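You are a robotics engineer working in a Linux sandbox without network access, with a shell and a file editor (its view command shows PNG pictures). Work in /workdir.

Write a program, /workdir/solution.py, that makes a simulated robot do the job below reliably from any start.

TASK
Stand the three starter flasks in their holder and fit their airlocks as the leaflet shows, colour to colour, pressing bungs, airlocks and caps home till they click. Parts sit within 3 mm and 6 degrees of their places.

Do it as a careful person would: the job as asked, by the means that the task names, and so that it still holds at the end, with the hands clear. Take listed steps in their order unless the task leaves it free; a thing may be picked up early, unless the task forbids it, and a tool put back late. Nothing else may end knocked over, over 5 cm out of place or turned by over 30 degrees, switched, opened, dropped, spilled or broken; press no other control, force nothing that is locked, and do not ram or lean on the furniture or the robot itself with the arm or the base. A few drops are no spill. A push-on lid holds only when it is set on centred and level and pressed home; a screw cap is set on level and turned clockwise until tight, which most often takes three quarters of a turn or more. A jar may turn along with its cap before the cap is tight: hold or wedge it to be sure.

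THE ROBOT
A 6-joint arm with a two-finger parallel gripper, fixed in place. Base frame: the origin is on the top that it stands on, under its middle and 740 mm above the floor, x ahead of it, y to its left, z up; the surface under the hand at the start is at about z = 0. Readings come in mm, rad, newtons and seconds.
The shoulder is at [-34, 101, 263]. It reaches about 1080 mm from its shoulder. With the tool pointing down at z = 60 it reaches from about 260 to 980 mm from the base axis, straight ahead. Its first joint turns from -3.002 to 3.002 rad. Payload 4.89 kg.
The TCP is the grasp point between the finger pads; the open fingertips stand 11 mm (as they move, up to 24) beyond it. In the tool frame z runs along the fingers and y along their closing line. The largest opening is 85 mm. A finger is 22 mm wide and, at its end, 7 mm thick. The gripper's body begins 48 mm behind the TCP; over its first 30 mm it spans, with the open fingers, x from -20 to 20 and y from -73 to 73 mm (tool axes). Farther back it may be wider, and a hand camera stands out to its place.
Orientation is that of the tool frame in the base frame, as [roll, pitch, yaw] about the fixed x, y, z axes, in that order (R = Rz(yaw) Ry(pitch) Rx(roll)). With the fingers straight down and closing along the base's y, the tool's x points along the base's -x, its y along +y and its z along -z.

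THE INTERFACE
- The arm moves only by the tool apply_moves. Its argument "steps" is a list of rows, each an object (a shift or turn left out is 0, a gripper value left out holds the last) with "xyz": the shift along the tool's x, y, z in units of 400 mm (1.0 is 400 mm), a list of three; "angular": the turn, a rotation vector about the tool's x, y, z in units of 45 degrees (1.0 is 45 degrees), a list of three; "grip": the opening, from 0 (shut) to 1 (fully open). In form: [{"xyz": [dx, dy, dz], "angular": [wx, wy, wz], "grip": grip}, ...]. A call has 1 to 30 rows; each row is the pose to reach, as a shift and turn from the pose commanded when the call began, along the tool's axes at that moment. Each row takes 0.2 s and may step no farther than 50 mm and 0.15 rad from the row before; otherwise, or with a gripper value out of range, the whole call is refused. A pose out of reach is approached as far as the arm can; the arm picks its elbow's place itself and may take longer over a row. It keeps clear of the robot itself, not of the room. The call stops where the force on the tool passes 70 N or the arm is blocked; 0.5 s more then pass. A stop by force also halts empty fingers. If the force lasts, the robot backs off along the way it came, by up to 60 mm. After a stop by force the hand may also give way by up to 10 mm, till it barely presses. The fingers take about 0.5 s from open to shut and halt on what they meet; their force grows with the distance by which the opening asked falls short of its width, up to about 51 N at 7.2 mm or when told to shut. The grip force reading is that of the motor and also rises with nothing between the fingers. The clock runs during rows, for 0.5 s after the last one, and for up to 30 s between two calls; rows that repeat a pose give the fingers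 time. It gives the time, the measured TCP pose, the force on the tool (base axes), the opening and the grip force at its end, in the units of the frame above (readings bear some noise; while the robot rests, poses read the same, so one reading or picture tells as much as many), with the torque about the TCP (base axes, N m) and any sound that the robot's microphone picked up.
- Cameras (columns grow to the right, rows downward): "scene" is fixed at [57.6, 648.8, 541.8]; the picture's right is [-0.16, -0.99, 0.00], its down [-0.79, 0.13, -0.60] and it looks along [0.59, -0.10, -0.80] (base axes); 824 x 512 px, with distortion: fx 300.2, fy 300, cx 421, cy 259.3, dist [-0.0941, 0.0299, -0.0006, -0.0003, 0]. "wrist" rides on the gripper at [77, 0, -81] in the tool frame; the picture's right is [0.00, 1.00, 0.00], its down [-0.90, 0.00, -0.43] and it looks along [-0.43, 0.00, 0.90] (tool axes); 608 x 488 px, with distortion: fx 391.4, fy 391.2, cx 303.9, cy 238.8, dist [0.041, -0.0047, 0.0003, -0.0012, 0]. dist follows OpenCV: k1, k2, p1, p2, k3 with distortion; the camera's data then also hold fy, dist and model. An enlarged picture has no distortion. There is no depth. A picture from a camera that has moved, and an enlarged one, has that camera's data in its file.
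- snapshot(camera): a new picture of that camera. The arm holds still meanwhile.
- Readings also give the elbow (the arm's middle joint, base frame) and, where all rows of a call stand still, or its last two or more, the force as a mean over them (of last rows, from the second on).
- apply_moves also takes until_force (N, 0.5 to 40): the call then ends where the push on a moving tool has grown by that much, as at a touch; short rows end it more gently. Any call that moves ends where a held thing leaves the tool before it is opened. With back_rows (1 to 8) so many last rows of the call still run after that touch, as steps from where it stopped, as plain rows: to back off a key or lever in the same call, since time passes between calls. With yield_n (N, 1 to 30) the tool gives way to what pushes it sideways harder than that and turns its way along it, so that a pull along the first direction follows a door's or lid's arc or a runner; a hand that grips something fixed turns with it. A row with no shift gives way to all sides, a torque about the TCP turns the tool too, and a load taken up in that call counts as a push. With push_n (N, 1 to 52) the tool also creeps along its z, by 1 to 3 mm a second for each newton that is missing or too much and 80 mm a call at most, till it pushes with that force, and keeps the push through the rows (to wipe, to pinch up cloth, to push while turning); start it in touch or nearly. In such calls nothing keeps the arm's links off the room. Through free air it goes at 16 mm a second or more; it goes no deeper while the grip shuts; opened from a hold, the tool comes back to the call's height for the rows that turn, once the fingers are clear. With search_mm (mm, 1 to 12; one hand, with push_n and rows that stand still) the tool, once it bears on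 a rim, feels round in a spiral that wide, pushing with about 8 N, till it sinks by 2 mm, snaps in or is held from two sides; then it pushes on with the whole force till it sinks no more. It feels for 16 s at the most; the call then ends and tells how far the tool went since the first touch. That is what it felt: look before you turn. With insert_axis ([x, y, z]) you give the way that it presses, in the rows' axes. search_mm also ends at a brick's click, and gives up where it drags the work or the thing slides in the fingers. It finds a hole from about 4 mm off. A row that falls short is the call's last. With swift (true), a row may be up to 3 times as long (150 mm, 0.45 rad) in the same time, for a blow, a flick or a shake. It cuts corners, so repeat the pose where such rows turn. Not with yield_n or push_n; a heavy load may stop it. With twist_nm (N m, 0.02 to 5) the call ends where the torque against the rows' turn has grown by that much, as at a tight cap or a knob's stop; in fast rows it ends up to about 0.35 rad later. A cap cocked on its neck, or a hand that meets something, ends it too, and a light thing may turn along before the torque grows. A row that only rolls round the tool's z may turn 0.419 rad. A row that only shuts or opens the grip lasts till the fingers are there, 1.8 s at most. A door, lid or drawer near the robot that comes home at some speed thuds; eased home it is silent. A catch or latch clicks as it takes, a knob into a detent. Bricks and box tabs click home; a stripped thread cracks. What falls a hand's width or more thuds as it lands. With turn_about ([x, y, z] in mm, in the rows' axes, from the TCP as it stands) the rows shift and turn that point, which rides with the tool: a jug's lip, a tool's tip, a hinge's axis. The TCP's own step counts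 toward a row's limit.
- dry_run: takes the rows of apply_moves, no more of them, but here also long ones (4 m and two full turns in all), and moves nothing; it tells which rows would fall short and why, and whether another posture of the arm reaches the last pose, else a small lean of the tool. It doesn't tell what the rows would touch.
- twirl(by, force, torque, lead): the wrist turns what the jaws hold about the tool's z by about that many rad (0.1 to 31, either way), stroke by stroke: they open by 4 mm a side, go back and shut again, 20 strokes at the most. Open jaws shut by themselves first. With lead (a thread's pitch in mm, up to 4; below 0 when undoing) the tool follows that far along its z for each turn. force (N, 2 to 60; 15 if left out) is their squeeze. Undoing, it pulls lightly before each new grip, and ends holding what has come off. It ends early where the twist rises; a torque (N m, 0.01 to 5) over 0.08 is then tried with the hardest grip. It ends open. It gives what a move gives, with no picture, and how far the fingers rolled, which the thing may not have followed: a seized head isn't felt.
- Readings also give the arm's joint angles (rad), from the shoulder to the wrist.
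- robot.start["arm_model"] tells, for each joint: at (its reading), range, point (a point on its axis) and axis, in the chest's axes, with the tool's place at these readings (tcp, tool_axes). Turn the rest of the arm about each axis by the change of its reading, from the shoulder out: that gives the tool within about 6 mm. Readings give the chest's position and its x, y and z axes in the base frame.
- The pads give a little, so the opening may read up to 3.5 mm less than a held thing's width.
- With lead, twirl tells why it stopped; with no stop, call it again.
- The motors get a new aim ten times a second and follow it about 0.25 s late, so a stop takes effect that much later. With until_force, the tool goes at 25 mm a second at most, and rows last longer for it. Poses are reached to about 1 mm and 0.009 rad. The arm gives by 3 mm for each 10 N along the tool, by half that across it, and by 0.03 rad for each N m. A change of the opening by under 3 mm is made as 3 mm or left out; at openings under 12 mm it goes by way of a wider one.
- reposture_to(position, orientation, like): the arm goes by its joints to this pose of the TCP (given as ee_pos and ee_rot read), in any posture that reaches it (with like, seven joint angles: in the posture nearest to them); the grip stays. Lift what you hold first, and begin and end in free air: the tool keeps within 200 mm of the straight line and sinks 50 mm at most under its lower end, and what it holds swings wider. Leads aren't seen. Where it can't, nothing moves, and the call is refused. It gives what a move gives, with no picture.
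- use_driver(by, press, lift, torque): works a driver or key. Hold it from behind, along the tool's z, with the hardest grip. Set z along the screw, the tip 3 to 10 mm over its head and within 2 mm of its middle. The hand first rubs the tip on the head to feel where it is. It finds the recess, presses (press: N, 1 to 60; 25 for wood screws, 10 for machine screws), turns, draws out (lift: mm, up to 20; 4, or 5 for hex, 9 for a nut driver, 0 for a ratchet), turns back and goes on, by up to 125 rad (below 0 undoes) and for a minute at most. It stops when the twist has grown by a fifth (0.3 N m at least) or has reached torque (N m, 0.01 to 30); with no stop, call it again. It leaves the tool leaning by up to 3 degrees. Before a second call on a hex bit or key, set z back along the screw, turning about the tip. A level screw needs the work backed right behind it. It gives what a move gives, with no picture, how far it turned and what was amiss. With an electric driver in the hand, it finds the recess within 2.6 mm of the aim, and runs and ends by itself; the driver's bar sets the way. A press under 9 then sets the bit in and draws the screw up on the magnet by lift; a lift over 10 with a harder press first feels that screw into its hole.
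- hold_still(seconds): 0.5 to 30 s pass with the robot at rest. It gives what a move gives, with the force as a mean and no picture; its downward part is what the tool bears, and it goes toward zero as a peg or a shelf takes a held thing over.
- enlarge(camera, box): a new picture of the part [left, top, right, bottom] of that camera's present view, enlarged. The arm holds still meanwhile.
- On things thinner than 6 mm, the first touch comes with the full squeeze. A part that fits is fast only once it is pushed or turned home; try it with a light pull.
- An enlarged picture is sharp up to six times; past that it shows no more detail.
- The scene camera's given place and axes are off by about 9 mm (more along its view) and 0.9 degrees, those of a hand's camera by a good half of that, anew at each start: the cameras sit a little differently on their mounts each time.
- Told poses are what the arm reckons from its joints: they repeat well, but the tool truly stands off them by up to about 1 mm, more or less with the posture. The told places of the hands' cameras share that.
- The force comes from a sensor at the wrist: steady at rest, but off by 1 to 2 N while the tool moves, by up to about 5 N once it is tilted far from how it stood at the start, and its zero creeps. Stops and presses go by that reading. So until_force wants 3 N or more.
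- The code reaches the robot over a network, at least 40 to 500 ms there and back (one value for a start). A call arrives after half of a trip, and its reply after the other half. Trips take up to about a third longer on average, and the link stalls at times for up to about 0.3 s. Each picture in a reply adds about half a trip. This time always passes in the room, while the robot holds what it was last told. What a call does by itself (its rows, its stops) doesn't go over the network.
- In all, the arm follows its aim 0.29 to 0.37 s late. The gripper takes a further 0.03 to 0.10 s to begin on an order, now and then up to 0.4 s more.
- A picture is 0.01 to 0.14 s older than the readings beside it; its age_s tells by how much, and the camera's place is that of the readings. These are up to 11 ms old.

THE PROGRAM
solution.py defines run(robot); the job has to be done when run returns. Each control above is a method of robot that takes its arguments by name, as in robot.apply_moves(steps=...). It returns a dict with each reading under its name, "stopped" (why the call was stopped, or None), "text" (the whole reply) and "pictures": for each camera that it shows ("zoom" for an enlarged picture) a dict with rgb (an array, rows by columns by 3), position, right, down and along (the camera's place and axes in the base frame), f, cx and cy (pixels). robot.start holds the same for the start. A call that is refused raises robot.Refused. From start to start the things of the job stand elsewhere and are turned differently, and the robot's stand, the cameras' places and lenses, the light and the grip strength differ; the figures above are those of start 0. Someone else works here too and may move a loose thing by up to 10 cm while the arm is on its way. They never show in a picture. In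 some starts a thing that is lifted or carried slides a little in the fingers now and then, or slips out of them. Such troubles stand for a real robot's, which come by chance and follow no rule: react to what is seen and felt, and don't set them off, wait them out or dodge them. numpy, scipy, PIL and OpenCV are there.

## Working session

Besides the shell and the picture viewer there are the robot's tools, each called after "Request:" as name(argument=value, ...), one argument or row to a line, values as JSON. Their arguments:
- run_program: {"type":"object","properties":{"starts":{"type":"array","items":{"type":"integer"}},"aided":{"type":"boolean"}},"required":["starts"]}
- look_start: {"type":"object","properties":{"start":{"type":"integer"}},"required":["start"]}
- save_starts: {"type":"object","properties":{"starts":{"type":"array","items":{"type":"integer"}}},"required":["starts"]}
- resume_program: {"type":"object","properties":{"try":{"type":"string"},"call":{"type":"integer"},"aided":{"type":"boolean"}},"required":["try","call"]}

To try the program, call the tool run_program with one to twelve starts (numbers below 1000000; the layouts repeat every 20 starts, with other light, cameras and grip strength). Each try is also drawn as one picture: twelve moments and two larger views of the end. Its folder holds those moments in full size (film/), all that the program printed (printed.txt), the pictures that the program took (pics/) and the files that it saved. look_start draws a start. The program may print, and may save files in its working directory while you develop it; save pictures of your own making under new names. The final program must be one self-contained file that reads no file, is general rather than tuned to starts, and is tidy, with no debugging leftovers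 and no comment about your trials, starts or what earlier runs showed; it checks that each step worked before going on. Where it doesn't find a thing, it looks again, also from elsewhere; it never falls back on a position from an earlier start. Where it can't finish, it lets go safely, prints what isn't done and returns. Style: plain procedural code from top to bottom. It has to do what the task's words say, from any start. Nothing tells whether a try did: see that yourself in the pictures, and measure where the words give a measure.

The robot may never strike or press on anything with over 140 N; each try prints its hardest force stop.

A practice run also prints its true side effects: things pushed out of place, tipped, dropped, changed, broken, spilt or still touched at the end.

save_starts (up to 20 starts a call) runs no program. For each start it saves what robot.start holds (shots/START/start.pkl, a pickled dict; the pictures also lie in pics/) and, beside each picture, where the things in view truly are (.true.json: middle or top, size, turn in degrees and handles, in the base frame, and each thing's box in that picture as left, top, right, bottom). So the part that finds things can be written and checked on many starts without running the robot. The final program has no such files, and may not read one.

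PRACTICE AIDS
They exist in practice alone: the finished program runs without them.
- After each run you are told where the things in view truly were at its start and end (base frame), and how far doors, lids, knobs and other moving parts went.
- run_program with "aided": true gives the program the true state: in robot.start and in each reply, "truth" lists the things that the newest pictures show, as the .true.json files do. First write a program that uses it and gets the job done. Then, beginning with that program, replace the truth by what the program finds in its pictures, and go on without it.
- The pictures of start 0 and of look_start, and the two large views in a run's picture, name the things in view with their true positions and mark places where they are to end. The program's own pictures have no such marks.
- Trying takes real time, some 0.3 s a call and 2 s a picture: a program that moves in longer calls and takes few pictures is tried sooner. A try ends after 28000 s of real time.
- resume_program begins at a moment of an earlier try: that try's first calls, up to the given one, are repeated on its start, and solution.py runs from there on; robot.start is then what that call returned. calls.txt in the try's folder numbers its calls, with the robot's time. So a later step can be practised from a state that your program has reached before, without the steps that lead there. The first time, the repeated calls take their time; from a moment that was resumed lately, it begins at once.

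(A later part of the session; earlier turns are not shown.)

Request:
run_program(
  starts=[50,53,55,58,48,59,40,41,43,44,45,46],
  aided=true,
)

```text
start 50: the program ran to its end; ended at 559 s after 306 calls; force stops 0; side effects: none; picture: runs/051_start50/film.png
truly, at the start (base frame, mm): red taped flask middle [304.0, 443.0, 70.0], turned 93.0 degrees; white airlock bell middle [-56.0, 524.0, 21.0], turned 15.0 degrees; yellow taped flask middle [12.0, 327.0, 70.0], turned -66.0 degrees; white airlock bell middle [258.0, 526.0, 21.0], turned 175.0 degrees; blue taped flask middle [134.0, 177.0, 70.0], turned -128.0 degrees; white airlock bell middle [202.0, 786.0, 21.0], turned 157.0 degrees; red bung middle [105.0, 769.0, 16.0], turned -169.0 degrees; red banded airlock middle [-27.0, 973.0, 17.0], turned 84.0 degrees; red dust cap middle [-21.0, 625.0, 6.0], turned -84.0 degrees; yellow bung middle [313.0, 661.0, 16.0], turned -79.0 degrees; yellow banded airlock middle [2.0, 537.0, 17.0], turned -3.0 degrees; yellow dust cap middle [408.0, 827.0, 6.0], turned -82.0 degrees; blue bung middle [64.0, 659.0, 16.0], turned 140.0 degrees; blue banded airlock middle [308.0, 764.0, 17.0], turned -62.0 degrees; blue dust cap middle [234.0, 907.0, 6.0], turned 92.0 degrees; airlock leaflet middle [-191.0, 473.0, 133.0], turned 88.0 degrees
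truly, at the end (base frame, mm): red taped flask middle [145.0, 431.0, 76.0], turned 114.0 degrees; white airlock bell middle [145.0, 430.0, 185.0], turned -17.0 degrees; yellow taped flask middle [141.0, 543.0, 78.0], turned -121.0 degrees; white airlock bell middle [143.0, 648.0, 185.0], turned -176.0 degrees; blue taped flask middle [143.0, 648.0, 76.0], turned 143.0 degrees; white airlock bell middle [134.0, 550.0, 187.0], turned 161.0 degrees; red bung middle [145.0, 431.0, 142.0], turned 178.0 degrees; red banded airlock middle [145.0, 431.0, 177.0], turned -21.0 degrees; red dust cap middle [145.0, 431.0, 221.0], turned -137.0 degrees; yellow bung middle [137.0, 547.0, 144.0], turned -67.0 degrees; yellow banded airlock middle [135.0, 549.0, 179.0], turned 2.0 degrees; yellow dust cap middle [133.0, 551.0, 223.0], turned -71.0 degrees; blue bung middle [143.0, 648.0, 142.0], turned 127.0 degrees; blue banded airlock middle [143.0, 648.0, 177.0], turned 9.0 degrees; blue dust cap middle [143.0, 648.0, 221.0], turned 148.0 degrees
END red tilt 0 [6.0, 146.0] centre in holder [-1.3 -0.9 76. ] est [-1.3 -1.1 75.9]
END yellow tilt 4 [5.0, 152.0] centre in holder [ 2.7  3.1 78. ] est [ 3.5  2.8 78.4]
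END blue tilt 0 [6.0, 146.0] centre in holder [-0.3  1.  76. ] est [-0.2  0.7 76.4]
cpu 52
All three flasks stand in the holder with their airlocks fitted.

start 53: the program ran to its end; ended at 513 s after 323 calls; force stops 0; side effects: none; picture: runs/051_start53/film.png
truly, at the start (base frame, mm): red taped flask middle [454.0, -373.0, 70.0], turned 126.0 degrees; white airlock bell middle [853.0, -164.0, 21.0], turned 16.0 degrees; yellow taped flask middle [347.0, -58.0, 70.0], turned 53.0 degrees; white airlock bell middle [583.0, -59.0, 21.0], turned -167.0 degrees; blue taped flask middle [249.0, -245.0, 70.0], turned -23.0 degrees; white airlock bell middle [861.0, -274.0, 21.0], turned 100.0 degrees; red bung middle [680.0, -389.0, 16.0], turned 139.0 degrees; red banded airlock middle [658.0, -45.0, 17.0], turned -41.0 degrees; red dust cap middle [663.0, -299.0, 6.0], turned -72.0 degrees; yellow bung middle [824.0, -409.0, 16.0], turned 103.0 degrees; yellow banded airlock middle [691.0, -133.0, 17.0], turned 74.0 degrees; yellow dust cap middle [779.0, -340.0, 6.0], turned 35.0 degrees; blue bung middle [728.0, -211.0, 16.0], turned -170.0 degrees; blue banded airlock middle [806.0, -90.0, 17.0], turned 172.0 degrees; blue dust cap middle [841.0, 59.0, 6.0], turned -59.0 degrees; airlock leaflet middle [487.0, 129.0, 133.0], turned -4.0 degrees
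truly, at the end (base frame, mm): red taped flask middle [381.0, -194.0, 76.0], turned 139.0 degrees; white airlock bell middle [499.0, -185.0, 187.0], turned 5.0 degrees; yellow taped flask middle [493.0, -191.0, 79.0], turned 10.0 degrees; white airlock bell middle [380.0, -195.0, 185.0], turned 171.0 degrees; blue taped flask middle [597.0, -193.0, 76.0], turned -14.0 degrees; white airlock bell middle [596.0, -194.0, 185.0], turned 95.0 degrees; red bung middle [381.0, -194.0, 142.0], turned -170.0 degrees; red banded airlock middle [381.0, -194.0, 177.0], turned -61.0 degrees; red dust cap middle [381.0, -194.0, 221.0], turned -67.0 degrees; yellow bung middle [497.0, -187.0, 144.0], turned 102.0 degrees; yellow banded airlock middle [500.0, -185.0, 179.0], turned -132.0 degrees; yellow dust cap middle [502.0, -183.0, 223.0], turned 37.0 degrees; blue bung middle [597.0, -193.0, 142.0], turned -173.0 degrees; blue banded airlock middle [597.0, -193.0, 177.0], turned -136.0 degrees; blue dust cap middle [597.0, -193.0, 221.0], turned -35.0 degrees
  LEANT 179 ['the forearm leant on something, up to 34 N']
  LEANT 180 ['the forearm leant on something, up to 33 N']
  LEANT 181 ['the forearm leant on something, up to 27 N']
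bell: there is no room to take it
END red tilt 0 [6.0, 146.0] centre in holder [-0.4 -1.1 76. ] est [-1.1 -1.6 76.3]
END yellow tilt 5 [4.0, 153.0] centre in holder [ 3.6  2.1 79. ] est [ 3.4  1.  78.4]
END blue tilt 0 [6.0, 146.0] centre in holder [-0.4  0.2 76. ] est [-0.7 -0.3 75.7]
cpu 57
All three flasks stand in the holder with their airlocks fitted.

start 55: the program ran to its end; ended at 609 s after 349 calls; force stops 0; side effects: none; picture: runs/051_start55/film.png
truly, at the start (base frame, mm): red taped flask middle [447.0, 385.0, 70.0], turned -64.0 degrees; white airlock bell middle [138.0, 962.0, 21.0], turned 99.0 degrees; yellow taped flask middle [118.0, 437.0, 70.0], turned 105.0 degrees; white airlock bell middle [333.0, 545.0, 21.0], turned -144.0 degrees; blue taped flask middle [267.0, 169.0, 70.0], turned 116.0 degrees; white airlock bell middle [105.0, 707.0, 21.0], turned -54.0 degrees; red bung middle [185.0, 845.0, 16.0], turned -90.0 degrees; red banded airlock middle [-33.0, 869.0, 17.0], turned -174.0 degrees; red dust cap middle [109.0, 623.0, 6.0], turned -146.0 degrees; yellow bung middle [318.0, 917.0, 16.0], turned 63.0 degrees; yellow banded airlock middle [231.0, 630.0, 25.0], turned 110.0 degrees; yellow dust cap middle [164.0, 778.0, 6.0], turned -161.0 degrees; blue bung middle [124.0, 539.0, 16.0], turned 143.0 degrees; blue banded airlock middle [352.0, 779.0, 17.0], turned 113.0 degrees; blue dust cap middle [446.0, 836.0, 6.0], turned -22.0 degrees; airlock leaflet middle [-76.0, 520.0, 133.0], turned 86.0 degrees
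truly, at the end (base frame, mm): red taped flask middle [243.0, 432.0, 76.0], turned -37.0 degrees; white airlock bell middle [233.0, 552.0, 187.0], turned 172.0 degrees; yellow taped flask middle [241.0, 543.0, 78.0], turned 104.0 degrees; white airlock bell middle [242.0, 647.0, 185.0], turned -132.0 degrees; blue taped flask middle [242.0, 648.0, 76.0], turned 76.0 degrees; white airlock bell middle [244.0, 433.0, 185.0], turned -80.0 degrees; red bung middle [243.0, 432.0, 142.0], turned -112.0 degrees; red banded airlock middle [243.0, 432.0, 177.0], turned 39.0 degrees; red dust cap middle [243.0, 432.0, 221.0], turned 174.0 degrees; yellow bung middle [238.0, 547.0, 144.0], turned 114.0 degrees; yellow banded airlock middle [236.0, 549.0, 179.0], turned -31.0 degrees; yellow dust cap middle [234.0, 552.0, 223.0], turned -165.0 degrees; blue bung middle [242.0, 648.0, 142.0], turned 140.0 degrees; blue banded airlock middle [242.0, 648.0, 177.0], turned -4.0 degrees; blue dust cap middle [242.0, 648.0, 221.0], turned 46.0 degrees
yellow cap: it did not go in
END red tilt 0 [6.0, 146.0] centre in holder [-0.6  0.2 76. ] est [ 0.1 -1.2 76. ]
END yellow tilt 4 [4.0, 153.0] centre in holder [ 2.4  2.3 78. ] est [ 3.3  1.2 78.8]
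END blue tilt 0 [6.0, 146.0] centre in holder [-0.6  1.4 76. ] est [ 0.2 -0.  75.9]
cpu 61
All three flasks stand in the holder with their airlocks fitted.

start 58: the program ran to its end; ended at 590 s after 335 calls; force stops 0; side effects: none; picture: runs/051_start58/film.png
truly, at the start (base frame, mm): red taped flask middle [298.0, 501.0, 70.0], turned -26.0 degrees; white airlock bell middle [148.0, 751.0, 21.0], turned -94.0 degrees; yellow taped flask middle [-9.0, 361.0, 70.0], turned 6.0 degrees; white airlock bell middle [184.0, 855.0, 21.0], turned -180.0 degrees; blue taped flask middle [134.0, 172.0, 70.0], turned 64.0 degrees; white airlock bell middle [-24.0, 537.0, 21.0], turned -44.0 degrees; red bung middle [46.0, 877.0, 16.0], turned -12.0 degrees; red banded airlock middle [-164.0, 730.0, 17.0], turned 119.0 degrees; red dust cap middle [273.0, 667.0, 6.0], turned 1.0 degrees; yellow bung middle [200.0, 796.0, 16.0], turned -7.0 degrees; yellow banded airlock middle [-35.0, 832.0, 55.0], turned 95.0 degrees; yellow dust cap middle [-11.0, 606.0, 6.0], turned -39.0 degrees; blue bung middle [19.0, 474.0, 16.0], turned 95.0 degrees; blue banded airlock middle [363.0, 725.0, 17.0], turned 17.0 degrees; blue dust cap middle [276.0, 823.0, 6.0], turned -136.0 degrees; airlock stand middle [-7.0, 744.0, 18.0], turned 85.0 degrees
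truly, at the end (base frame, mm): red taped flask middle [144.0, 381.0, 76.0], turned -16.0 degrees; white airlock bell middle [134.0, 501.0, 187.0], turned -92.0 degrees; yellow taped flask middle [141.0, 493.0, 79.0], turned -11.0 degrees; white airlock bell middle [143.0, 598.0, 185.0], turned 179.0 degrees; blue taped flask middle [143.0, 598.0, 76.0], turned 6.0 degrees; white airlock bell middle [145.0, 382.0, 185.0], turned -75.0 degrees; red bung middle [144.0, 381.0, 142.0], turned -37.0 degrees; red banded airlock middle [144.0, 381.0, 177.0], turned 159.0 degrees; red dust cap middle [144.0, 381.0, 221.0], turned -9.0 degrees; yellow bung middle [137.0, 497.0, 144.0], turned -4.0 degrees; yellow banded airlock middle [135.0, 499.0, 179.0], turned 77.0 degrees; yellow dust cap middle [133.0, 502.0, 223.0], turned -59.0 degrees; blue bung middle [143.0, 598.0, 142.0], turned 88.0 degrees; blue banded airlock middle [143.0, 598.0, 177.0], turned 27.0 degrees; blue dust cap middle [143.0, 598.0, 221.0], turned -130.0 degrees
blue flask: it is not where it was seen
END red tilt 0 [6.0, 146.0] centre in holder [-0.4 -0.7 76. ] est [-1.4 -1.6 75.9]
END yellow tilt 5 [4.0, 153.0] centre in holder [ 3.6  2.6 79. ] est [ 2.8  1.4 78.9]
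END blue tilt 0 [6.0, 146.0] centre in holder [ 0.6  0.8 76. ] est [-0.7 -0.4 76.6]
cpu 57
All three flasks stand in the holder with their airlocks fitted.

start 48: the program ran to its end; ended at 493 s after 309 calls; force stops 0; side effects: none; picture: runs/051_start48/film.png
truly, at the start (base frame, mm): red taped flask middle [379.0, 250.0, 70.0], turned 128.0 degrees; white airlock bell middle [457.0, 625.0, 21.0], turned -138.0 degrees; yellow taped flask middle [366.0, 503.0, 70.0], turned -70.0 degrees; white airlock bell middle [252.0, 796.0, 21.0], turned -71.0 degrees; blue taped flask middle [161.0, 291.0, 70.0], turned 110.0 degrees; white airlock bell middle [155.0, 526.0, 21.0], turned -86.0 degrees; red bung middle [138.0, 661.0, 16.0], turned 129.0 degrees; red banded airlock middle [-11.0, 883.0, 17.0], turned 166.0 degrees; red dust cap middle [60.0, 650.0, 6.0], turned 88.0 degrees; yellow bung middle [467.0, 899.0, 16.0], turned 46.0 degrees; yellow banded airlock middle [160.0, 779.0, 17.0], turned 161.0 degrees; yellow dust cap middle [411.0, 824.0, 6.0], turned -69.0 degrees; blue bung middle [82.0, 495.0, 16.0], turned -35.0 degrees; blue banded airlock middle [420.0, 728.0, 17.0], turned -93.0 degrees; blue dust cap middle [374.0, 642.0, 6.0], turned 82.0 degrees; long dip tube middle [305.0, -108.0, 128.0], turned 90.0 degrees
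truly, at the end (base frame, mm): red taped flask middle [243.0, 433.0, 76.0], turned 167.0 degrees; white airlock bell middle [242.0, 648.0, 185.0], turned -121.0 degrees; yellow taped flask middle [240.0, 544.0, 78.0], turned -54.0 degrees; white airlock bell middle [235.0, 552.0, 187.0], turned -79.0 degrees; blue taped flask middle [241.0, 648.0, 76.0], turned 32.0 degrees; red bung middle [243.0, 433.0, 142.0], turned 112.0 degrees; red banded airlock middle [243.0, 433.0, 177.0], turned 38.0 degrees; red dust cap middle [243.0, 433.0, 221.0], turned 58.0 degrees; yellow bung middle [237.0, 548.0, 144.0], turned 96.0 degrees; yellow banded airlock middle [236.0, 550.0, 179.0], turned -19.0 degrees; yellow dust cap middle [234.0, 553.0, 223.0], turned -66.0 degrees; blue bung middle [241.0, 648.0, 142.0], turned -47.0 degrees; blue banded airlock middle [241.0, 648.0, 177.0], turned 10.0 degrees; blue dust cap middle [241.0, 648.0, 221.0], turned 95.0 degrees
yellow bung: the fingers did not take it
END red tilt 0 [6.0, 146.0] centre in holder [ 0.5 -0.3 76. ] est [ 0.7 -1.2 76. ]
END yellow tilt 4 [5.0, 151.0] centre in holder [ 3.5  2.5 78. ] est [ 4.3  1.2 77.6]
END blue tilt 0 [6.0, 146.0] centre in holder [-0.5  1.4 76. ] est [-0.3  0.6 76.1]
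cpu 48
All three flasks stand in the holder with their airlocks fitted.

start 59: the program ran to its end; ended at 605 s after 323 calls; force stops 0; side effects: none; picture: runs/051_start59/film.png
truly, at the start (base frame, mm): red taped flask middle [184.0, 307.0, 70.0], turned -8.0 degrees; white airlock bell middle [147.0, 768.0, 21.0], turned -46.0 degrees; yellow taped flask middle [361.0, 371.0, 70.0], turned -40.0 degrees; white airlock bell middle [16.0, 680.0, 21.0], turned -5.0 degrees; blue taped flask middle [56.0, 206.0, 70.0], turned 127.0 degrees; white airlock bell middle [243.0, 776.0, 21.0], turned 59.0 degrees; red bung middle [434.0, 830.0, 16.0], turned 86.0 degrees; red banded airlock middle [263.0, 933.0, 17.0], turned -27.0 degrees; red dust cap middle [381.0, 551.0, 6.0], turned 50.0 degrees; yellow bung middle [328.0, 829.0, 16.0], turned -52.0 degrees; yellow banded airlock middle [107.0, 470.0, 23.0], turned 167.0 degrees; yellow dust cap middle [411.0, 710.0, 6.0], turned 67.0 degrees; blue bung middle [122.0, 925.0, 16.0], turned 131.0 degrees; blue banded airlock middle [204.0, 668.0, 25.0], turned 5.0 degrees; blue dust cap middle [-154.0, 739.0, 6.0], turned -42.0 degrees; airlock leaflet middle [-129.0, 464.0, 133.0], turned 90.0 degrees
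truly, at the end (base frame, mm): red taped flask middle [193.0, 432.0, 76.0], turned 17.0 degrees; white airlock bell middle [194.0, 647.0, 185.0], turned -53.0 degrees; yellow taped flask middle [191.0, 544.0, 78.0], turned -9.0 degrees; white airlock bell middle [193.0, 431.0, 185.0], turned -22.0 degrees; blue taped flask middle [193.0, 648.0, 76.0], turned 32.0 degrees; white airlock bell middle [186.0, 551.0, 187.0], turned 60.0 degrees; red bung middle [193.0, 432.0, 142.0], turned 88.0 degrees; red banded airlock middle [193.0, 432.0, 177.0], turned -40.0 degrees; red dust cap middle [193.0, 432.0, 221.0], turned 53.0 degrees; yellow bung middle [188.0, 548.0, 144.0], turned -45.0 degrees; yellow banded airlock middle [187.0, 550.0, 179.0], turned -25.0 degrees; yellow dust cap middle [185.0, 553.0, 223.0], turned 79.0 degrees; blue bung middle [193.0, 648.0, 142.0], turned 65.0 degrees; blue banded airlock middle [193.0, 648.0, 177.0], turned -112.0 degrees; blue dust cap middle [193.0, 648.0, 221.0], turned -71.0 degrees
END red tilt 0 [6.0, 146.0] centre in holder [ 0.4 -0.2 76. ] est [-1.   0.3 75.5]
END yellow tilt 4 [4.0, 153.0] centre in holder [ 4.4  1.8 78. ] est [ 3.   1.2 78.6]
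END blue tilt 0 [6.0, 146.0] centre in holder [ 0.4 -0.2 76. ] est [-0.8 -0.4 76.1]
cpu 57
All three flasks stand in the holder with their airlocks fitted.

start 40: the program ran to its end; ended at 524 s after 301 calls; force stops 0; side effects: none; picture: runs/051_start40/film.png
truly, at the start (base frame, mm): red taped flask middle [356.0, 444.0, 70.0], turned -66.0 degrees; white airlock bell middle [352.0, 734.0, 21.0], turned -94.0 degrees; yellow taped flask middle [47.0, 235.0, 70.0], turned -85.0 degrees; white airlock bell middle [188.0, 726.0, 21.0], turned 113.0 degrees; blue taped flask middle [353.0, 239.0, 70.0], turned -109.0 degrees; white airlock bell middle [250.0, 835.0, 21.0], turned 175.0 degrees; red bung middle [305.0, 884.0, 16.0], turned -151.0 degrees; red banded airlock middle [27.0, 585.0, 17.0], turned -156.0 degrees; red dust cap middle [115.0, 711.0, 6.0], turned 88.0 degrees; yellow bung middle [124.0, 875.0, 16.0], turned -176.0 degrees; yellow banded airlock middle [66.0, 434.0, 17.0], turned -171.0 degrees; yellow dust cap middle [179.0, 781.0, 6.0], turned -75.0 degrees; blue bung middle [88.0, 615.0, 16.0], turned -131.0 degrees; blue banded airlock middle [195.0, 612.0, 25.0], turned -57.0 degrees; blue dust cap middle [190.0, 852.0, 6.0], turned 75.0 degrees
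truly, at the end (base frame, mm): red taped flask middle [192.0, 381.0, 76.0], turned -50.0 degrees; white airlock bell middle [191.0, 597.0, 185.0], turned -82.0 degrees; yellow taped flask middle [189.0, 494.0, 78.0], turned -31.0 degrees; white airlock bell middle [182.0, 500.0, 187.0], turned 110.0 degrees; blue taped flask middle [190.0, 598.0, 76.0], turned -59.0 degrees; white airlock bell middle [191.0, 381.0, 185.0], turned 154.0 degrees; red bung middle [192.0, 381.0, 142.0], turned -56.0 degrees; red banded airlock middle [192.0, 381.0, 177.0], turned 18.0 degrees; red dust cap middle [192.0, 381.0, 221.0], turned 115.0 degrees; yellow bung middle [185.0, 497.0, 144.0], turned 169.0 degrees; yellow banded airlock middle [183.0, 499.0, 179.0], turned -18.0 degrees; yellow dust cap middle [181.0, 501.0, 223.0], turned -120.0 degrees; blue bung middle [190.0, 598.0, 142.0], turned -135.0 degrees; blue banded airlock middle [190.0, 598.0, 177.0], turned -68.0 degrees; blue dust cap middle [190.0, 598.0, 221.0], turned 68.0 degrees
END red tilt 0 [6.0, 146.0] centre in holder [-1.1 -0.4 76. ] est [-1.8 -0.7 76.1]
END yellow tilt 4 [5.0, 152.0] centre in holder [ 3.9  2.5 78. ] est [ 2.9  2.4 78.1]
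END blue tilt 0 [6.0, 146.0] centre in holder [-0.1  1.5 76. ] est [-1.3  0.7 76.1]
cpu 59
All three flasks stand in the holder with their airlocks fitted.

start 41: the program ran to its end; ended at 568 s after 328 calls; force stops 0; side effects: none; picture: runs/051_start41/film.png
truly, at the start (base frame, mm): red taped flask middle [1093.0, -148.0, 70.0], turned -129.0 degrees; white airlock bell middle [798.0, -151.0, 21.0], turned -102.0 degrees; yellow taped flask middle [945.0, -374.0, 70.0], turned -95.0 degrees; white airlock bell middle [573.0, -144.0, 21.0], turned -166.0 degrees; blue taped flask middle [771.0, -21.0, 70.0], turned 78.0 degrees; white airlock bell middle [709.0, -391.0, 21.0], turned 94.0 degrees; red bung middle [398.0, -164.0, 16.0], turned -30.0 degrees; red banded airlock middle [497.0, -213.0, 17.0], turned 162.0 degrees; red dust cap middle [397.0, -265.0, 6.0], turned 17.0 degrees; yellow bung middle [648.0, -366.0, 16.0], turned -7.0 degrees; yellow banded airlock middle [805.0, -349.0, 22.0], turned -48.0 degrees; yellow dust cap middle [654.0, -120.0, 6.0], turned 107.0 degrees; blue bung middle [547.0, -526.0, 16.0], turned -122.0 degrees; blue banded airlock middle [521.0, -318.0, 17.0], turned 95.0 degrees; blue dust cap middle [407.0, -347.0, 6.0], turned 23.0 degrees; grain hopper middle [215.0, -322.0, 50.0], turned -90.0 degrees
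truly, at the end (base frame, mm): red taped flask middle [869.0, -255.0, 76.0], turned -93.0 degrees; white airlock bell middle [749.0, -265.0, 187.0], turned -113.0 degrees; yellow taped flask middle [757.0, -259.0, 79.0], turned 38.0 degrees; white airlock bell middle [653.0, -257.0, 185.0], turned -171.0 degrees; blue taped flask middle [652.0, -257.0, 76.0], turned 54.0 degrees; white airlock bell middle [869.0, -255.0, 185.0], turned 114.0 degrees; red bung middle [869.0, -255.0, 142.0], turned -10.0 degrees; red banded airlock middle [869.0, -255.0, 177.0], turned 111.0 degrees; red dust cap middle [869.0, -255.0, 221.0], turned 44.0 degrees; yellow bung middle [753.0, -263.0, 144.0], turned 5.0 degrees; yellow banded airlock middle [751.0, -265.0, 179.0], turned 100.0 degrees; yellow dust cap middle [748.0, -267.0, 223.0], turned 97.0 degrees; blue bung middle [652.0, -257.0, 142.0], turned -100.0 degrees; blue banded airlock middle [652.0, -257.0, 177.0], turned 136.0 degrees; blue dust cap middle [652.0, -257.0, 221.0], turned 46.0 degrees
bell: there is no room to take it
END red tilt 0 [6.0, 146.0] centre in holder [-2.  -1.4 76. ] est [-0.5 -1.6 75.1]
END yellow tilt 5 [5.0, 152.0] centre in holder [ 2.   2.6 79. ] est [ 3.4  2.1 77.8]
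END blue tilt 0 [6.0, 146.0] centre in holder [-1.   0.6 76. ] est [ 0.6 -0.  75. ]
cpu 61
All three flasks stand in the holder with their airlocks fitted.

start 43: the program ran to its end; ended at 489 s after 322 calls; force stops 0; side effects: none; picture: runs/051_start43/film.png
truly, at the start (base frame, mm): red taped flask middle [322.0, 475.0, 70.0], turned -90.0 degrees; white airlock bell middle [324.0, 753.0, 21.0], turned 43.0 degrees; yellow taped flask middle [42.0, 406.0, 70.0], turned 128.0 degrees; white airlock bell middle [95.0, 698.0, 21.0], turned 109.0 degrees; blue taped flask middle [75.0, 220.0, 70.0], turned -52.0 degrees; white airlock bell middle [342.0, 707.0, 21.0], turned -31.0 degrees; red bung middle [134.0, 807.0, 16.0], turned -111.0 degrees; red banded airlock middle [-160.0, 856.0, 17.0], turned 125.0 degrees; red dust cap middle [84.0, 532.0, 6.0], turned 19.0 degrees; yellow bung middle [237.0, 810.0, 16.0], turned 20.0 degrees; yellow banded airlock middle [-12.0, 569.0, 17.0], turned 172.0 degrees; yellow dust cap middle [368.0, 625.0, 6.0], turned 26.0 degrees; blue bung middle [149.0, 720.0, 16.0], turned -104.0 degrees; blue banded airlock middle [193.0, 609.0, 25.0], turned -94.0 degrees; blue dust cap middle [110.0, 879.0, 6.0], turned 166.0 degrees; airlock stand middle [28.0, 795.0, 18.0], turned 90.0 degrees
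truly, at the end (base frame, mm): red taped flask middle [194.0, 383.0, 76.0], turned -78.0 degrees; white airlock bell middle [186.0, 500.0, 187.0], turned 64.0 degrees; yellow taped flask middle [191.0, 493.0, 78.0], turned 126.0 degrees; blue taped flask middle [193.0, 598.0, 76.0], turned 11.0 degrees; white airlock bell middle [193.0, 598.0, 185.0], turned -15.0 degrees; red bung middle [194.0, 383.0, 142.0], turned -130.0 degrees; red banded airlock middle [194.0, 383.0, 177.0], turned -39.0 degrees; red dust cap middle [194.0, 383.0, 221.0], turned -16.0 degrees; yellow bung middle [188.0, 497.0, 144.0], turned 17.0 degrees; yellow banded airlock middle [186.0, 499.0, 179.0], turned -35.0 degrees; yellow dust cap middle [184.0, 502.0, 223.0], turned 38.0 degrees; blue bung middle [193.0, 598.0, 142.0], turned -110.0 degrees; blue banded airlock middle [193.0, 598.0, 177.0], turned 28.0 degrees; blue dust cap middle [193.0, 598.0, 221.0], turned -132.0 degrees
blue airlock: the fingers met something
END red tilt 0 [6.0, 146.0] centre in holder [ 1.1 -0.9 76. ] est [ 0.8 -1.6 74.9]
END yellow tilt 4 [5.0, 152.0] centre in holder [ 3.1  2.2 78. ] est [ 3.2  1.4 77.8]
END blue tilt 0 [6.0, 146.0] centre in holder [ 0.1  0.4 76. ] est [-0.6 -0.5 76.3]
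cpu 61
All three flasks stand in the holder with their airlocks fitted.

start 44: the program ran to its end; ended at 562 s after 312 calls; force stops 0; side effects: none; picture: runs/051_start44/film.png
truly, at the start (base frame, mm): red taped flask middle [1006.0, -309.0, 70.0], turned -111.0 degrees; white airlock bell middle [372.0, -313.0, 21.0], turned -36.0 degrees; yellow taped flask middle [838.0, -378.0, 70.0], turned -21.0 degrees; white airlock bell middle [405.0, -500.0, 21.0], turned 10.0 degrees; blue taped flask middle [1009.0, -155.0, 70.0], turned -78.0 degrees; white airlock bell middle [573.0, -280.0, 21.0], turned -109.0 degrees; red bung middle [526.0, -82.0, 16.0], turned 104.0 degrees; red banded airlock middle [471.0, -206.0, 17.0], turned 95.0 degrees; red dust cap middle [479.0, -286.0, 6.0], turned 59.0 degrees; yellow bung middle [733.0, -380.0, 16.0], turned -132.0 degrees; yellow banded airlock middle [659.0, -248.0, 25.0], turned -127.0 degrees; yellow dust cap middle [635.0, -88.0, 6.0], turned 29.0 degrees; blue bung middle [724.0, -70.0, 16.0], turned -85.0 degrees; blue banded airlock middle [448.0, -367.0, 17.0], turned -107.0 degrees; blue dust cap middle [391.0, -573.0, 6.0], turned 86.0 degrees; grain hopper middle [215.0, -322.0, 50.0], turned -90.0 degrees
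truly, at the end (base frame, mm): red taped flask middle [867.0, -256.0, 76.0], turned -73.0 degrees; white airlock bell middle [748.0, -265.0, 187.0], turned -4.0 degrees; yellow taped flask middle [756.0, -259.0, 79.0], turned -34.0 degrees; white airlock bell middle [866.0, -257.0, 185.0], turned 24.0 degrees; blue taped flask middle [652.0, -257.0, 76.0], turned 166.0 degrees; white airlock bell middle [652.0, -258.0, 185.0], turned -98.0 degrees; red bung middle [867.0, -256.0, 142.0], turned 104.0 degrees; red banded airlock middle [867.0, -256.0, 177.0], turned 122.0 degrees; red dust cap middle [867.0, -256.0, 221.0], turned 80.0 degrees; yellow bung middle [752.0, -262.0, 144.0], turned -119.0 degrees; yellow banded airlock middle [750.0, -264.0, 179.0], turned 70.0 degrees; yellow dust cap middle [747.0, -266.0, 223.0], turned 17.0 degrees; blue bung middle [652.0, -257.0, 142.0], turned -102.0 degrees; blue banded airlock middle [652.0, -257.0, 177.0], turned -85.0 degrees; blue dust cap middle [652.0, -257.0, 221.0], turned 128.0 degrees
END red tilt 0 [6.0, 146.0] centre in holder [ 1.  -0.8 76. ] est [ 0.7 -0.8 76.3]
END yellow tilt 5 [4.0, 153.0] centre in holder [ 4.   2.2 79. ] est [ 3.1  1.5 78.9]
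END blue tilt 0 [6.0, 146.0] centre in holder [ 0.   0.2 76. ] est [ 0.4 -0.5 76.1]
cpu 59
All three flasks stand in the holder with their airlocks fitted.

start 45: the program ran to its end; ended at 509 s after 319 calls; force stops 0; side effects: none; picture: runs/051_start45/film.png
truly, at the start (base frame, mm): red taped flask middle [297.0, 402.0, 70.0], turned -56.0 degrees; white airlock bell middle [-8.0, 566.0, 21.0], turned -46.0 degrees; yellow taped flask middle [118.0, 262.0, 70.0], turned -157.0 degrees; white airlock bell middle [65.0, 748.0, 21.0], turned 70.0 degrees; blue taped flask middle [-8.0, 421.0, 70.0], turned 117.0 degrees; white airlock bell middle [302.0, 834.0, 21.0], turned -63.0 degrees; red bung middle [29.0, 681.0, 16.0], turned -51.0 degrees; red banded airlock middle [-194.0, 830.0, 17.0], turned 83.0 degrees; red dust cap middle [82.0, 860.0, 6.0], turned 173.0 degrees; yellow bung middle [186.0, 769.0, 16.0], turned 157.0 degrees; yellow banded airlock middle [-87.0, 781.0, 17.0], turned -169.0 degrees; yellow dust cap middle [-49.0, 683.0, 6.0], turned 126.0 degrees; blue bung middle [223.0, 917.0, 16.0], turned 133.0 degrees; blue banded airlock middle [123.0, 881.0, 17.0], turned -139.0 degrees; blue dust cap middle [276.0, 711.0, 6.0], turned 80.0 degrees; airlock stand middle [-22.0, 845.0, 18.0], turned 90.0 degrees
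truly, at the end (base frame, mm): red taped flask middle [145.0, 430.0, 76.0], turned -31.0 degrees; white airlock bell middle [145.0, 430.0, 185.0], turned -68.0 degrees; yellow taped flask middle [142.0, 544.0, 78.0], turned 126.0 degrees; white airlock bell middle [138.0, 552.0, 187.0], turned 63.0 degrees; blue taped flask middle [143.0, 648.0, 76.0], turned 98.0 degrees; white airlock bell middle [143.0, 647.0, 185.0], turned -54.0 degrees; red bung middle [145.0, 430.0, 142.0], turned -66.0 degrees; red banded airlock middle [145.0, 430.0, 177.0], turned 42.0 degrees; red dust cap middle [145.0, 430.0, 221.0], turned -137.0 degrees; yellow bung middle [140.0, 549.0, 144.0], turned 159.0 degrees; yellow banded airlock middle [138.0, 551.0, 179.0], turned -11.0 degrees; yellow dust cap middle [137.0, 554.0, 223.0], turned 143.0 degrees; blue bung middle [143.0, 648.0, 142.0], turned 131.0 degrees; blue banded airlock middle [143.0, 648.0, 177.0], turned 3.0 degrees; blue dust cap middle [143.0, 648.0, 221.0], turned 85.0 degrees
yellow flask: the arm was stopped on its way (stopped in row 4: the held thing left the tool; the commanded pose is now the measured one)
blue bung: the fingers did not take it
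END red tilt 0 [6.0, 146.0] centre in holder [-1.2 -2.1 76. ] est [-2.2 -1.3 76.1]
END yellow tilt 4 [5.0, 152.0] centre in holder [ 4.8  0.9 78. ] est [ 3.8  0.9 78. ]
END blue tilt 0 [6.0, 146.0] centre in holder [ 0.8 -0.1 76. ] est [-0.8  0.3 75.8]
cpu 51
All three flasks stand in the holder with their airlocks fitted.

start 46: the program ran to its end; ended at 398 s after 237 calls; force stops 0; side effects: none; picture: runs/051_start46/film.png
truly, at the start (base frame, mm): red taped flask middle [331.0, 206.0, 70.0], turned 11.0 degrees; white airlock bell middle [-23.0, 423.0, 21.0], turned -48.0 degrees; yellow taped flask middle [23.0, 334.0, 70.0], turned 62.0 degrees; white airlock bell middle [190.0, 873.0, 21.0], turned 149.0 degrees; blue taped flask middle [285.0, 358.0, 70.0], turned -100.0 degrees; white airlock bell middle [34.0, 720.0, 21.0], turned 130.0 degrees; red bung middle [202.0, 798.0, 16.0], turned -149.0 degrees; red banded airlock middle [123.0, 655.0, 26.0], turned -53.0 degrees; red dust cap middle [292.0, 503.0, 6.0], turned -152.0 degrees; yellow bung middle [326.0, 654.0, 16.0], turned 158.0 degrees; yellow banded airlock middle [28.0, 650.0, 17.0], turned 78.0 degrees; yellow dust cap middle [6.0, 558.0, 6.0], turned 113.0 degrees; blue bung middle [88.0, 796.0, 16.0], turned 156.0 degrees; blue banded airlock middle [-50.0, 657.0, 17.0], turned -154.0 degrees; blue dust cap middle [-100.0, 870.0, 6.0], turned 167.0 degrees; wing nut middle [397.0, -100.0, 37.0], turned 90.0 degrees
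truly, at the end (base frame, mm): red taped flask middle [208.0, 178.0, 31.0], turned -167.0 degrees; white airlock bell middle [-23.0, 423.0, 21.0], turned -48.0 degrees; yellow taped flask middle [139.0, 543.0, 79.0], turned 13.0 degrees; white airlock bell middle [140.0, 648.0, 185.0], turned 152.0 degrees; blue taped flask middle [141.0, 648.0, 76.0], turned -56.0 degrees; white airlock bell middle [133.0, 550.0, 187.0], turned 112.0 degrees; red bung middle [202.0, 798.0, 16.0], turned -149.0 degrees; red banded airlock middle [434.0, 525.0, 17.0], turned 140.0 degrees; red dust cap middle [292.0, 503.0, 6.0], turned -152.0 degrees; yellow bung middle [136.0, 547.0, 144.0], turned 168.0 degrees; yellow banded airlock middle [134.0, 549.0, 179.0], turned -130.0 degrees; yellow dust cap middle [131.0, 552.0, 223.0], turned 111.0 degrees; blue bung middle [141.0, 648.0, 142.0], turned 153.0 degrees; blue banded airlock middle [141.0, 648.0, 177.0], turned -14.0 degrees; blue dust cap middle [141.0, 648.0, 221.0], turned 148.0 degrees; airlock leaflet middle [-194.0, 525.0, 133.0], turned 90.0 degrees
red flask: the arm was stopped on its way (stopped in row 4: the held thing left the tool; the commanded pose is now the measured one)
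red flask: there is no room to take it
red flask: there is no room to take it
red flask: there is no room to take it
red flask: there is no room to take it
END red tilt 101 [-24.0, 86.0] centre in holder [-254.1  -65.8   31. ] est [-254.   -65.    31.1]
END yellow tilt 5 [4.0, 153.0] centre in holder [ 2.9  3.3 79. ] est [ 3.5  2.5 78.2]
END blue tilt 0 [6.0, 146.0] centre in holder [-0.1  1.3 76. ] est [ 0.1  1.5 76.1]
cpu 69
Not done: red flask, red bung, red airlock, red bell, red cap
```

```bash
cd /workdir; ls runs | tail -15; grep -v '^    ' runs/051_start46/full.txt | head -70
```

```text
046_start33
047_start33
048_start33
051_start40
051_start41
051_start43
051_start44
051_start45
051_start46
051_start48
051_start50
051_start53
051_start55
051_start58
051_start59
survey [142.3 540.1   0. ] [ 0.3  1.5 -9.5] [ 0.  -0.3  0.3] ['leaflet', 'stand'] lost []
  plan yellow flask: lean -15 lowest 113 cost 4+5 open 53.0 away [17.5  4.7 67.6]
  plan: none for blue flask
  plan yellow airlock: lean -90 lowest 52 cost 0+5 open 51.5 away [ -2.3 -18.4  67.5]
  plan bell: lean -0 lowest 33 cost 0+0 open 39.5 away [ 0. -0. 70.]
  plan red airlock: lean -90 lowest 58 cost 25+30 open 51.5 away [16.1  9.1 67.5]
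== aside red airlock red call 20 t 28.4 cpu 38
  plan red airlock: lean -90 lowest 58 cost 25+30 open 51.5 away [16.1  9.1 67.5]
  look 23: moved 1.7 [red airlock est [122.4 655.2  24.9] tilt 92.5 err [-0.6  0.2 -1.1] true tilt 93 z [6.0, 45.0]]
  load 29: shift [-0.1 -0.  -1.2] turn [ 0.  -0.4 -0.1] [red airlock est [436.1 524.4  64.8] tilt 90.5 err [-0.9  0.4 -0.2] true tilt 91 z [42.0, 87.0]]
  look 34: moved 2.7 [red airlock est [433.5 525.7  17. ] tilt 90.0 err [-0.5  0.7 -0. ] true tilt 90 z [-6.0, 41.0]]
  done [red airlock est [433.5 525.7  17. ] tilt 90.0 err [-0.5  0.7 -0. ] true tilt 90 z [-6.0, 41.0]]
  plan yellow flask: lean 15 lowest 113 cost 4+5 open 53.0 away [17.5  4.7 67.6]
  plan blue flask: lean -0 lowest 113 cost 0+6 open 53.0 away [-0. -0. 70.]
  plan yellow airlock: lean -90 lowest 52 cost 0+5 open 51.5 away [ -2.3 -18.4  67.5]
  plan bell: lean -0 lowest 33 cost 0+0 open 39.5 away [ 0. -0. 70.]
  plan blue flask: lean -0 lowest 113 cost 0+6 open 53.0 away [-0. -0. 70.]
== fit blue flask blue call 34 t 81.7 cpu 43
  plan blue flask: lean -0 lowest 113 cost 0+6 open 53.0 away [-0. -0. 70.]
  look 36: moved 1.5 [blue flask est [284.8 358.4  70. ] tilt 0.0 err [-0.2  0.4  0. ] true tilt 0 z [0.0, 140.0]]
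  load 42: shift [-0.9 -0.  -0.4] turn [ 0.1 -0.1 -0. ] [blue flask est [141.7 647.6 122.4] tilt 0.1 err [-0.3 -0.4 -0.6] true tilt 0 z [52.0, 193.0]]
  settled 51 height -0.63
  done NO CLICK [blue flask est [141.5 648.4  76.3] tilt 0.5 err [-0.5  0.4  0.3] true tilt 0 z [6.0, 146.0]]
  plan yellow flask: lean 15 lowest 113 cost 4+5 open 53.0 away [17.5  4.7 67.6]
  plan yellow airlock: lean -90 lowest 52 cost 0+5 open 51.5 away [ -2.3 -18.4  67.5]
  plan bell: lean -0 lowest 33 cost 0+0 open 39.5 away [ 0. -0. 70.]
  plan yellow flask: lean 15 lowest 113 cost 4+5 open 53.0 away [17.5  4.7 67.6]
== fit yellow flask yellow call 55 t 115.4 cpu 45
  plan yellow flask: lean 15 lowest 113 cost 4+5 open 53.0 away [17.5  4.7 67.6]
  look 57: moved 1.2 [yellow flask est [ 23.1 332.4  70. ] tilt 0.0 err [ 0.1 -1.6 -0. ] true tilt 0 z [0.0, 140.0]]
  load 63: shift [-0.1 -0.  -1.7] turn [ 0.2  0.3 -0.1] [yellow flask est [137.6 543.4 126.2] tilt 5.1 err [ 0.6 -1.6  1.2] true tilt 5 z [50.0, 200.0]]
  settled 72 height 1.92
  done NO CLICK [yellow flask est [139.4 542.5  77.7] tilt 2.9 err [ 0.4 -0.5 -1.3] true tilt 6 z [4.0, 154.0]]
  plan yellow airlock: lean -90 lowest 52 cost 0+5 open 51.5 away [ -2.3 -18.4  67.5]
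  plan bell: lean -0 lowest 33 cost 0+0 open 39.5 away [ 0. -0. 70.]
  plan red flask: lean -0 lowest 113 cost 0+6 open 53.0 away [-0. -0. 70.]
== fit red flask red call 76 t 150.3 cpu 47
  plan red flask: lean -0 lowest 113 cost 0+6 open 53.0 away [-0. -0. 70.]
  look 78: moved 1.4 [red flask est [330.9 205.9  70. ] tilt 0.0 err [-0.1 -0.1  0. ] true tilt 0 z [0.0, 140.0]]
  RECOVER red flask 83 [318.  244.3 215.1] 0.0
  plan yellow airlock: lean -90 lowest 52 cost 0+5 open 51.5 away [ -2.3 -18.4  67.5]
  plan bell: lean -0 lowest 33 cost 0+0 open 39.5 away [ 0. -0. 70.]
  SEARCH red flask 84
  plan yellow airlock: lean -90 lowest 52 cost 0+5 open 51.5 away [ -2.3 -18.4  67.5]
  plan bell: lean -0 lowest 33 cost 0+0 open 39.5 away [ 0. -0. 70.]
  plan: none for red flask
  plan: none for red flask
  plan: none for red flask
  RECOVER red flask 88 [420.9 267.6 218.5] 0.0
  plan yellow airlock: lean -90 lowest 52 cost 0+5 open 51.5 away [ -2.3 -18.4  67.5]
  plan bell: lean -0 lowest 33 cost 0+0 open 39.5 away [ 0. -0. 70.]
  SEARCH red flask 88
  plan yellow airlock: lean -90 lowest 52 cost 0+5 open 51.5 away [ -2.3 -18.4  67.5]
  plan bell: lean -0 lowest 33 cost 0+0 open 39.5 away [ 0. -0. 70.]
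  plan: none for red flask
  plan: none for red flask
  plan: none for red flask
  RECOVER red flask 92 [323.7 217.6 208.6] 0.0
  plan yellow airlock: lean -90 lowest 52 cost 0+5 open 51.5 away [ -2.3 -18.4  67.5]
  plan bell: lean -0 lowest 33 cost 0+0 open 39.5 away [ 0. -0. 70.]
  SEARCH red flask 92
  plan yellow airlock: lean -90 lowest 52 cost 0+5 open 51.5 away [ -2.3 -18.4  67.5]
  plan bell: lean -0 lowest 33 cost 0+0 open 39.5 away [ 0. -0. 70.]
  plan: none for red flask
  plan: none for red flask
  plan: none for red flask
  RECOVER red flask 96 [325.1 217.6 208.7] 0.0
  plan yellow airlock: lean -90 lowest 52 cost 0+5 open 51.5 away [ -2.3 -18.4  67.5]
  plan bell: lean -0 lowest 33 cost 0+0 open 39.5 away [ 0. -0. 70.]
  SEARCH red flask 96
```

View /workdir/runs/051_start46/film.png

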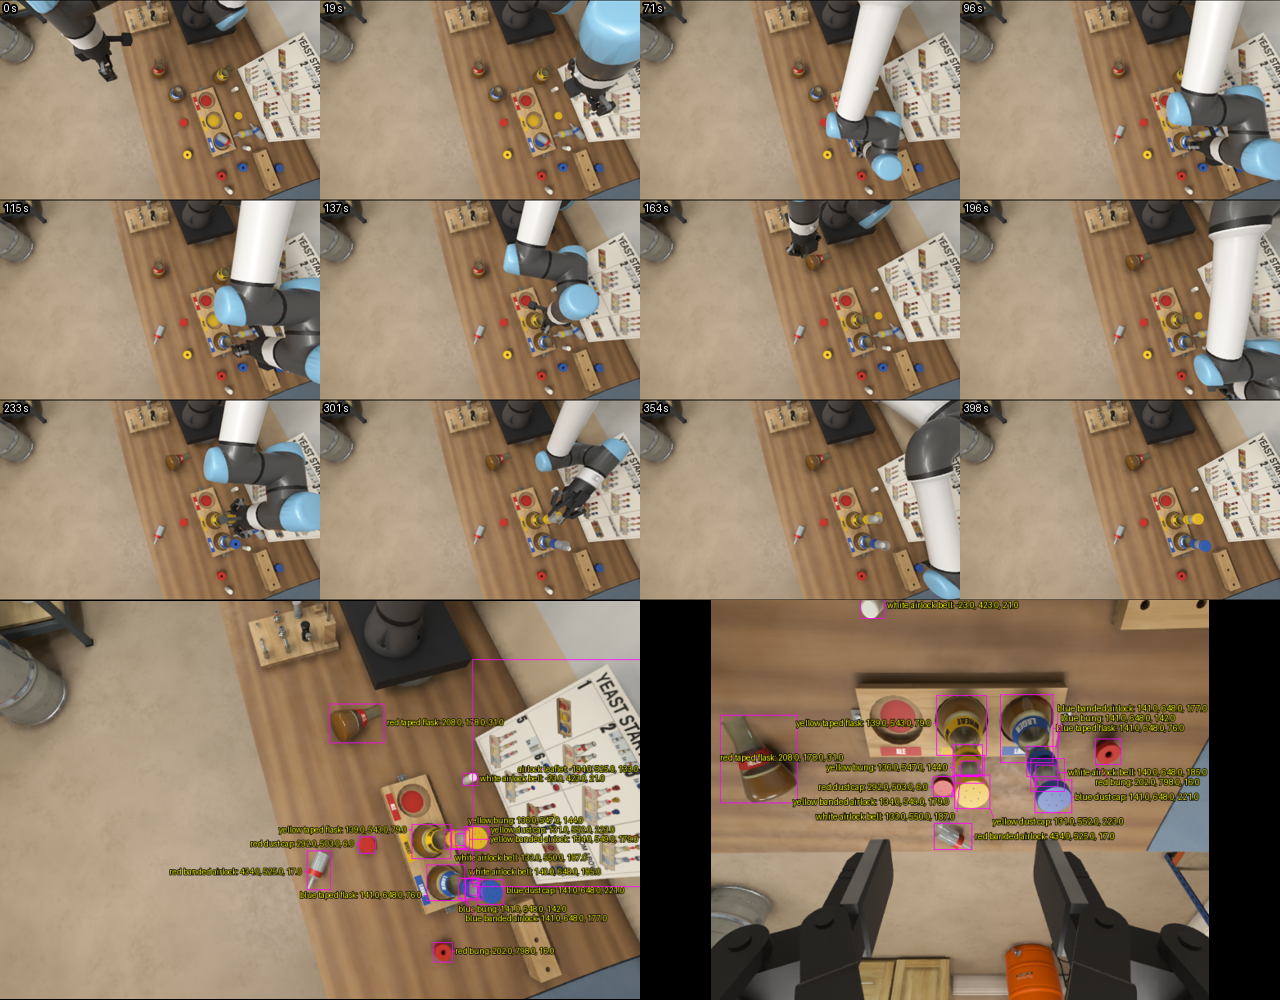

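```bash
cd /workdir; awk '/== fit red flask red call 76/,/SEARCH red flask 84/' runs/051_start46/full.txt | cut -c1-260; echo; grep -n -B14 -A14 'RECOVER yellow flask' runs/051_start45/full.txt | cut -c1-260
```

```text
== fit red flask red call 76 t 150.3 cpu 47
  plan red flask: lean -0 lowest 113 cost 0+6 open 53.0 away [-0. -0. 70.]
    77 t154.2 n9  p [331.8 204.9 204.6] off [-0.5 -1.  -1.2] F [ 0.1 -0.1  0.3] T [0.01, 0.01, -0.02] w 53.2  
  look 78: moved 1.4 [red flask est [330.9 205.9  70. ] tilt 0.0 err [-0.1 -0.1  0. ] true tilt 0 z [0.0, 140.0]]
    79 t155.5 n2  p [331.1 206.6 171.4] off [-1.  -0.9 -0.9] F [-0.2 -0.2  0.4] T [0.04, -0.02, -0.02] w 53.2  
    80 t157.7 n2 {'until_force': 8} p [331.1 206.6 136.5] off [-0.8 -0.2 -0.2] F [ 0.3 -0.7  0.3] T [0.1, 0.02, -0.02] w 53.2  
    81 t159.4 n1  p [330.9 206.5 136.3] off [-1.  -0.3 -0.4] F [-0.8 -0.8  0.4] T [0.09, -0.06, -0.02] w 36.0  
    82 t160.7 n3  p [331.  206.3 181.7] off [-0.9 -0.5 -1. ] F [ 0.3 -0.3 -2.5] T [0.03, 0.01, -0.02] w 36.0 h [331.9 205.5  45.4]  
    83 t162.1 n9  p [318.  244.3 215.1] off [0. 0. 0.] F [ 0.  -0.4  0.3] T [0.08, -0.03, -0.01] w 0.0 h [318.  242.3  78.8]  stopped in row 4: the held thing left the tool; the commande
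  RECOVER red flask 83 [318.  244.3 215.1] 0.0
    84 t163.4 n3  p [317.7 244.2 255.5] off [-0.3 -0.1  0.4] F [-0.5 -0.4 -0.1] T [0.05, -0.08, -0.04] w 0.0  
  plan yellow airlock: lean -90 lowest 52 cost 0+5 open 51.5 away [ -2.3 -18.4  67.5]
  plan bell: lean -0 lowest 33 cost 0+0 open 39.5 away [ 0. -0. 70.]
  SEARCH red flask 84

43-  plan red bung: lean -0 lowest 22 cost 0+0 open 56.0 away [ 0.  0. 70.]
44-  plan yellow bung: lean -0 lowest 22 cost 0+0 open 56.0 away [ 0.  0. 70.]
45-  plan blue cap: lean -0 lowest 1.5 cost 0+2 open 59.0 away [ 0.  0. 70.]
46-  plan bell: lean -0 lowest 33 cost 0+0 open 39.5 away [ 0. -0. 70.]
47-  plan yellow flask: lean 15 lowest 113 cost 4+5 open 53.0 away [ 2.4 18.  67.6]
48-== fit yellow flask yellow call 41 t 82.4 cpu 30
49-  plan yellow flask: lean 15 lowest 113 cost 4+5 open 53.0 away [ 2.4 18.  67.6]
50-    42 t88.3 n19  p [119.7 281.6 206.9] off [-0.7 -0.   1.4] F [-0.2  0.1 -1.1] T [-0.04, -0.01, -0.01] w 53.5  
51-  look 43: moved 0.5 [yellow flask est [117.6 261.9  70. ] tilt 0.0 err [-0.4 -0.1  0. ] true tilt 0 z [0.0, 140.0]]
52-    44 t89.9 n3  p [118.9 271.8 172. ] off [-1.  -0.7  1.6] F [-0.2  0.9  0. ] T [-0.12, -0.02, 0.04] w 53.5  
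53-    45 t92.0 n2 {'until_force': 8} p [117.7 264.1 137.7] off [-1.2 -0.7  1.4] F [-0.2  0.  -0.1] T [0.0, -0.04, 0.02] w 53.5  
54-    46 t93.1 n1  p [117.7 264.1 137.8] off [-1.2 -0.7  1.5] F [-1.2 -0.1 -0.7] T [-0.02, 0.03, 0.01] w 36.0  
55-    47 t94.5 n3  p [117.6 264.  183.5] off [-1.3 -0.8  1.2] F [-0.2  0.  -4. ] T [-0.04, 0.0, -0.02] w 36.0 h [117.8 262.   45.7]  
56-    48 t96.0 n9  p [151.1 408.8 224.1] off [0. 0. 0.] F [-0.2 -0.2 -1.1] T [0.0, -0.08, 0.01] w 0.0 h [154.6 401.9  86.5]  stopped in row 4: the held thing left the tool; the commande
57:  RECOVER yellow flask 48 [151.1 408.8 224.1] 0.0
58-    49 t97.3 n3  p [151.  408.6 264.3] off [-0.1 -0.2  0.2] F [-0.1 -0.1 -0.8] T [-0.02, -0.01, -0.02] w 0.0  
59-  plan red flask: lean -0 lowest 113 cost 0+6 open 53.0 away [-0. -0. 70.]
60-  plan red bung: lean -0 lowest 22 cost 0+0 open 56.0 away [ 0.  0. 70.]
61-  plan yellow bung: lean -0 lowest 22 cost 0+0 open 56.0 away [ 0.  0. 70.]
62-  plan blue cap: lean -0 lowest 1.5 cost 0+2 open 59.0 away [ 0.  0. 70.]
63-  plan bell: lean -0 lowest 33 cost 0+0 open 39.5 away [ 0. -0. 70.]
64-  SEARCH yellow flask 49
65-    50 t99.5 n4  p [153.1 432.7 301.4] off [ 0.1 -0.3  0.6] F [ 0.2 -0.4 -0.7] T [0.07, 0.0, -0.01] w 0.0  
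66-    52 t103.6 n16  p [104.6 376.  236.3] off [-0.1 -0.2 -0.2] F [ 0.4 -0.1  0.2] T [0.03, 0.05, 0.01] w 0.0  
67-  plan red flask: lean -0 lowest 113 cost 0+6 open 53.0 away [-0. -0. 70.]
68-  plan red bung: lean -0 lowest 22 cost 0+0 open 56.0 away [ 0.  0. 70.]
69-  plan yellow bung: lean -0 lowest 22 cost 0+0 open 56.0 away [ 0.  0. 70.]
70-  plan blue cap: lean -0 lowest 1.5 cost 0+2 open 59.0 away [ 0.  0. 70.]
71-  plan bell: lean -0 lowest 33 cost 0+0 open 39.5 away [ 0. -0. 70.]
```

```bash
cd /workdir; grep -l 'held thing left' runs/*/full.txt; grep -c 'left the' runs/0[3-5]*/full.txt | grep -v ':0'; cat runs/051_start46/calls.txt | sed -n 78,90p
```

```text
runs/031_start0/full.txt
runs/039_start23/full.txt
runs/039_start24/full.txt
runs/051_start45/full.txt
runs/051_start46/full.txt
runs/031_start0/full.txt:1
runs/039_start23/full.txt:1
runs/039_start24/full.txt:1
runs/051_start45/full.txt:1
runs/051_start46/full.txt:1
78 154.3 s snapshot
79 155.5 s apply_moves
80 157.7 s apply_moves
81 159.4 s apply_moves
82 160.7 s apply_moves
83 162.1 s apply_moves
84 163.4 s apply_moves
85 165.4 s apply_moves
86 165.5 s snapshot
87 167.5 s apply_moves
88 167.6 s snapshot
89 172.7 s apply_moves
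90 172.8 s snapshot
```

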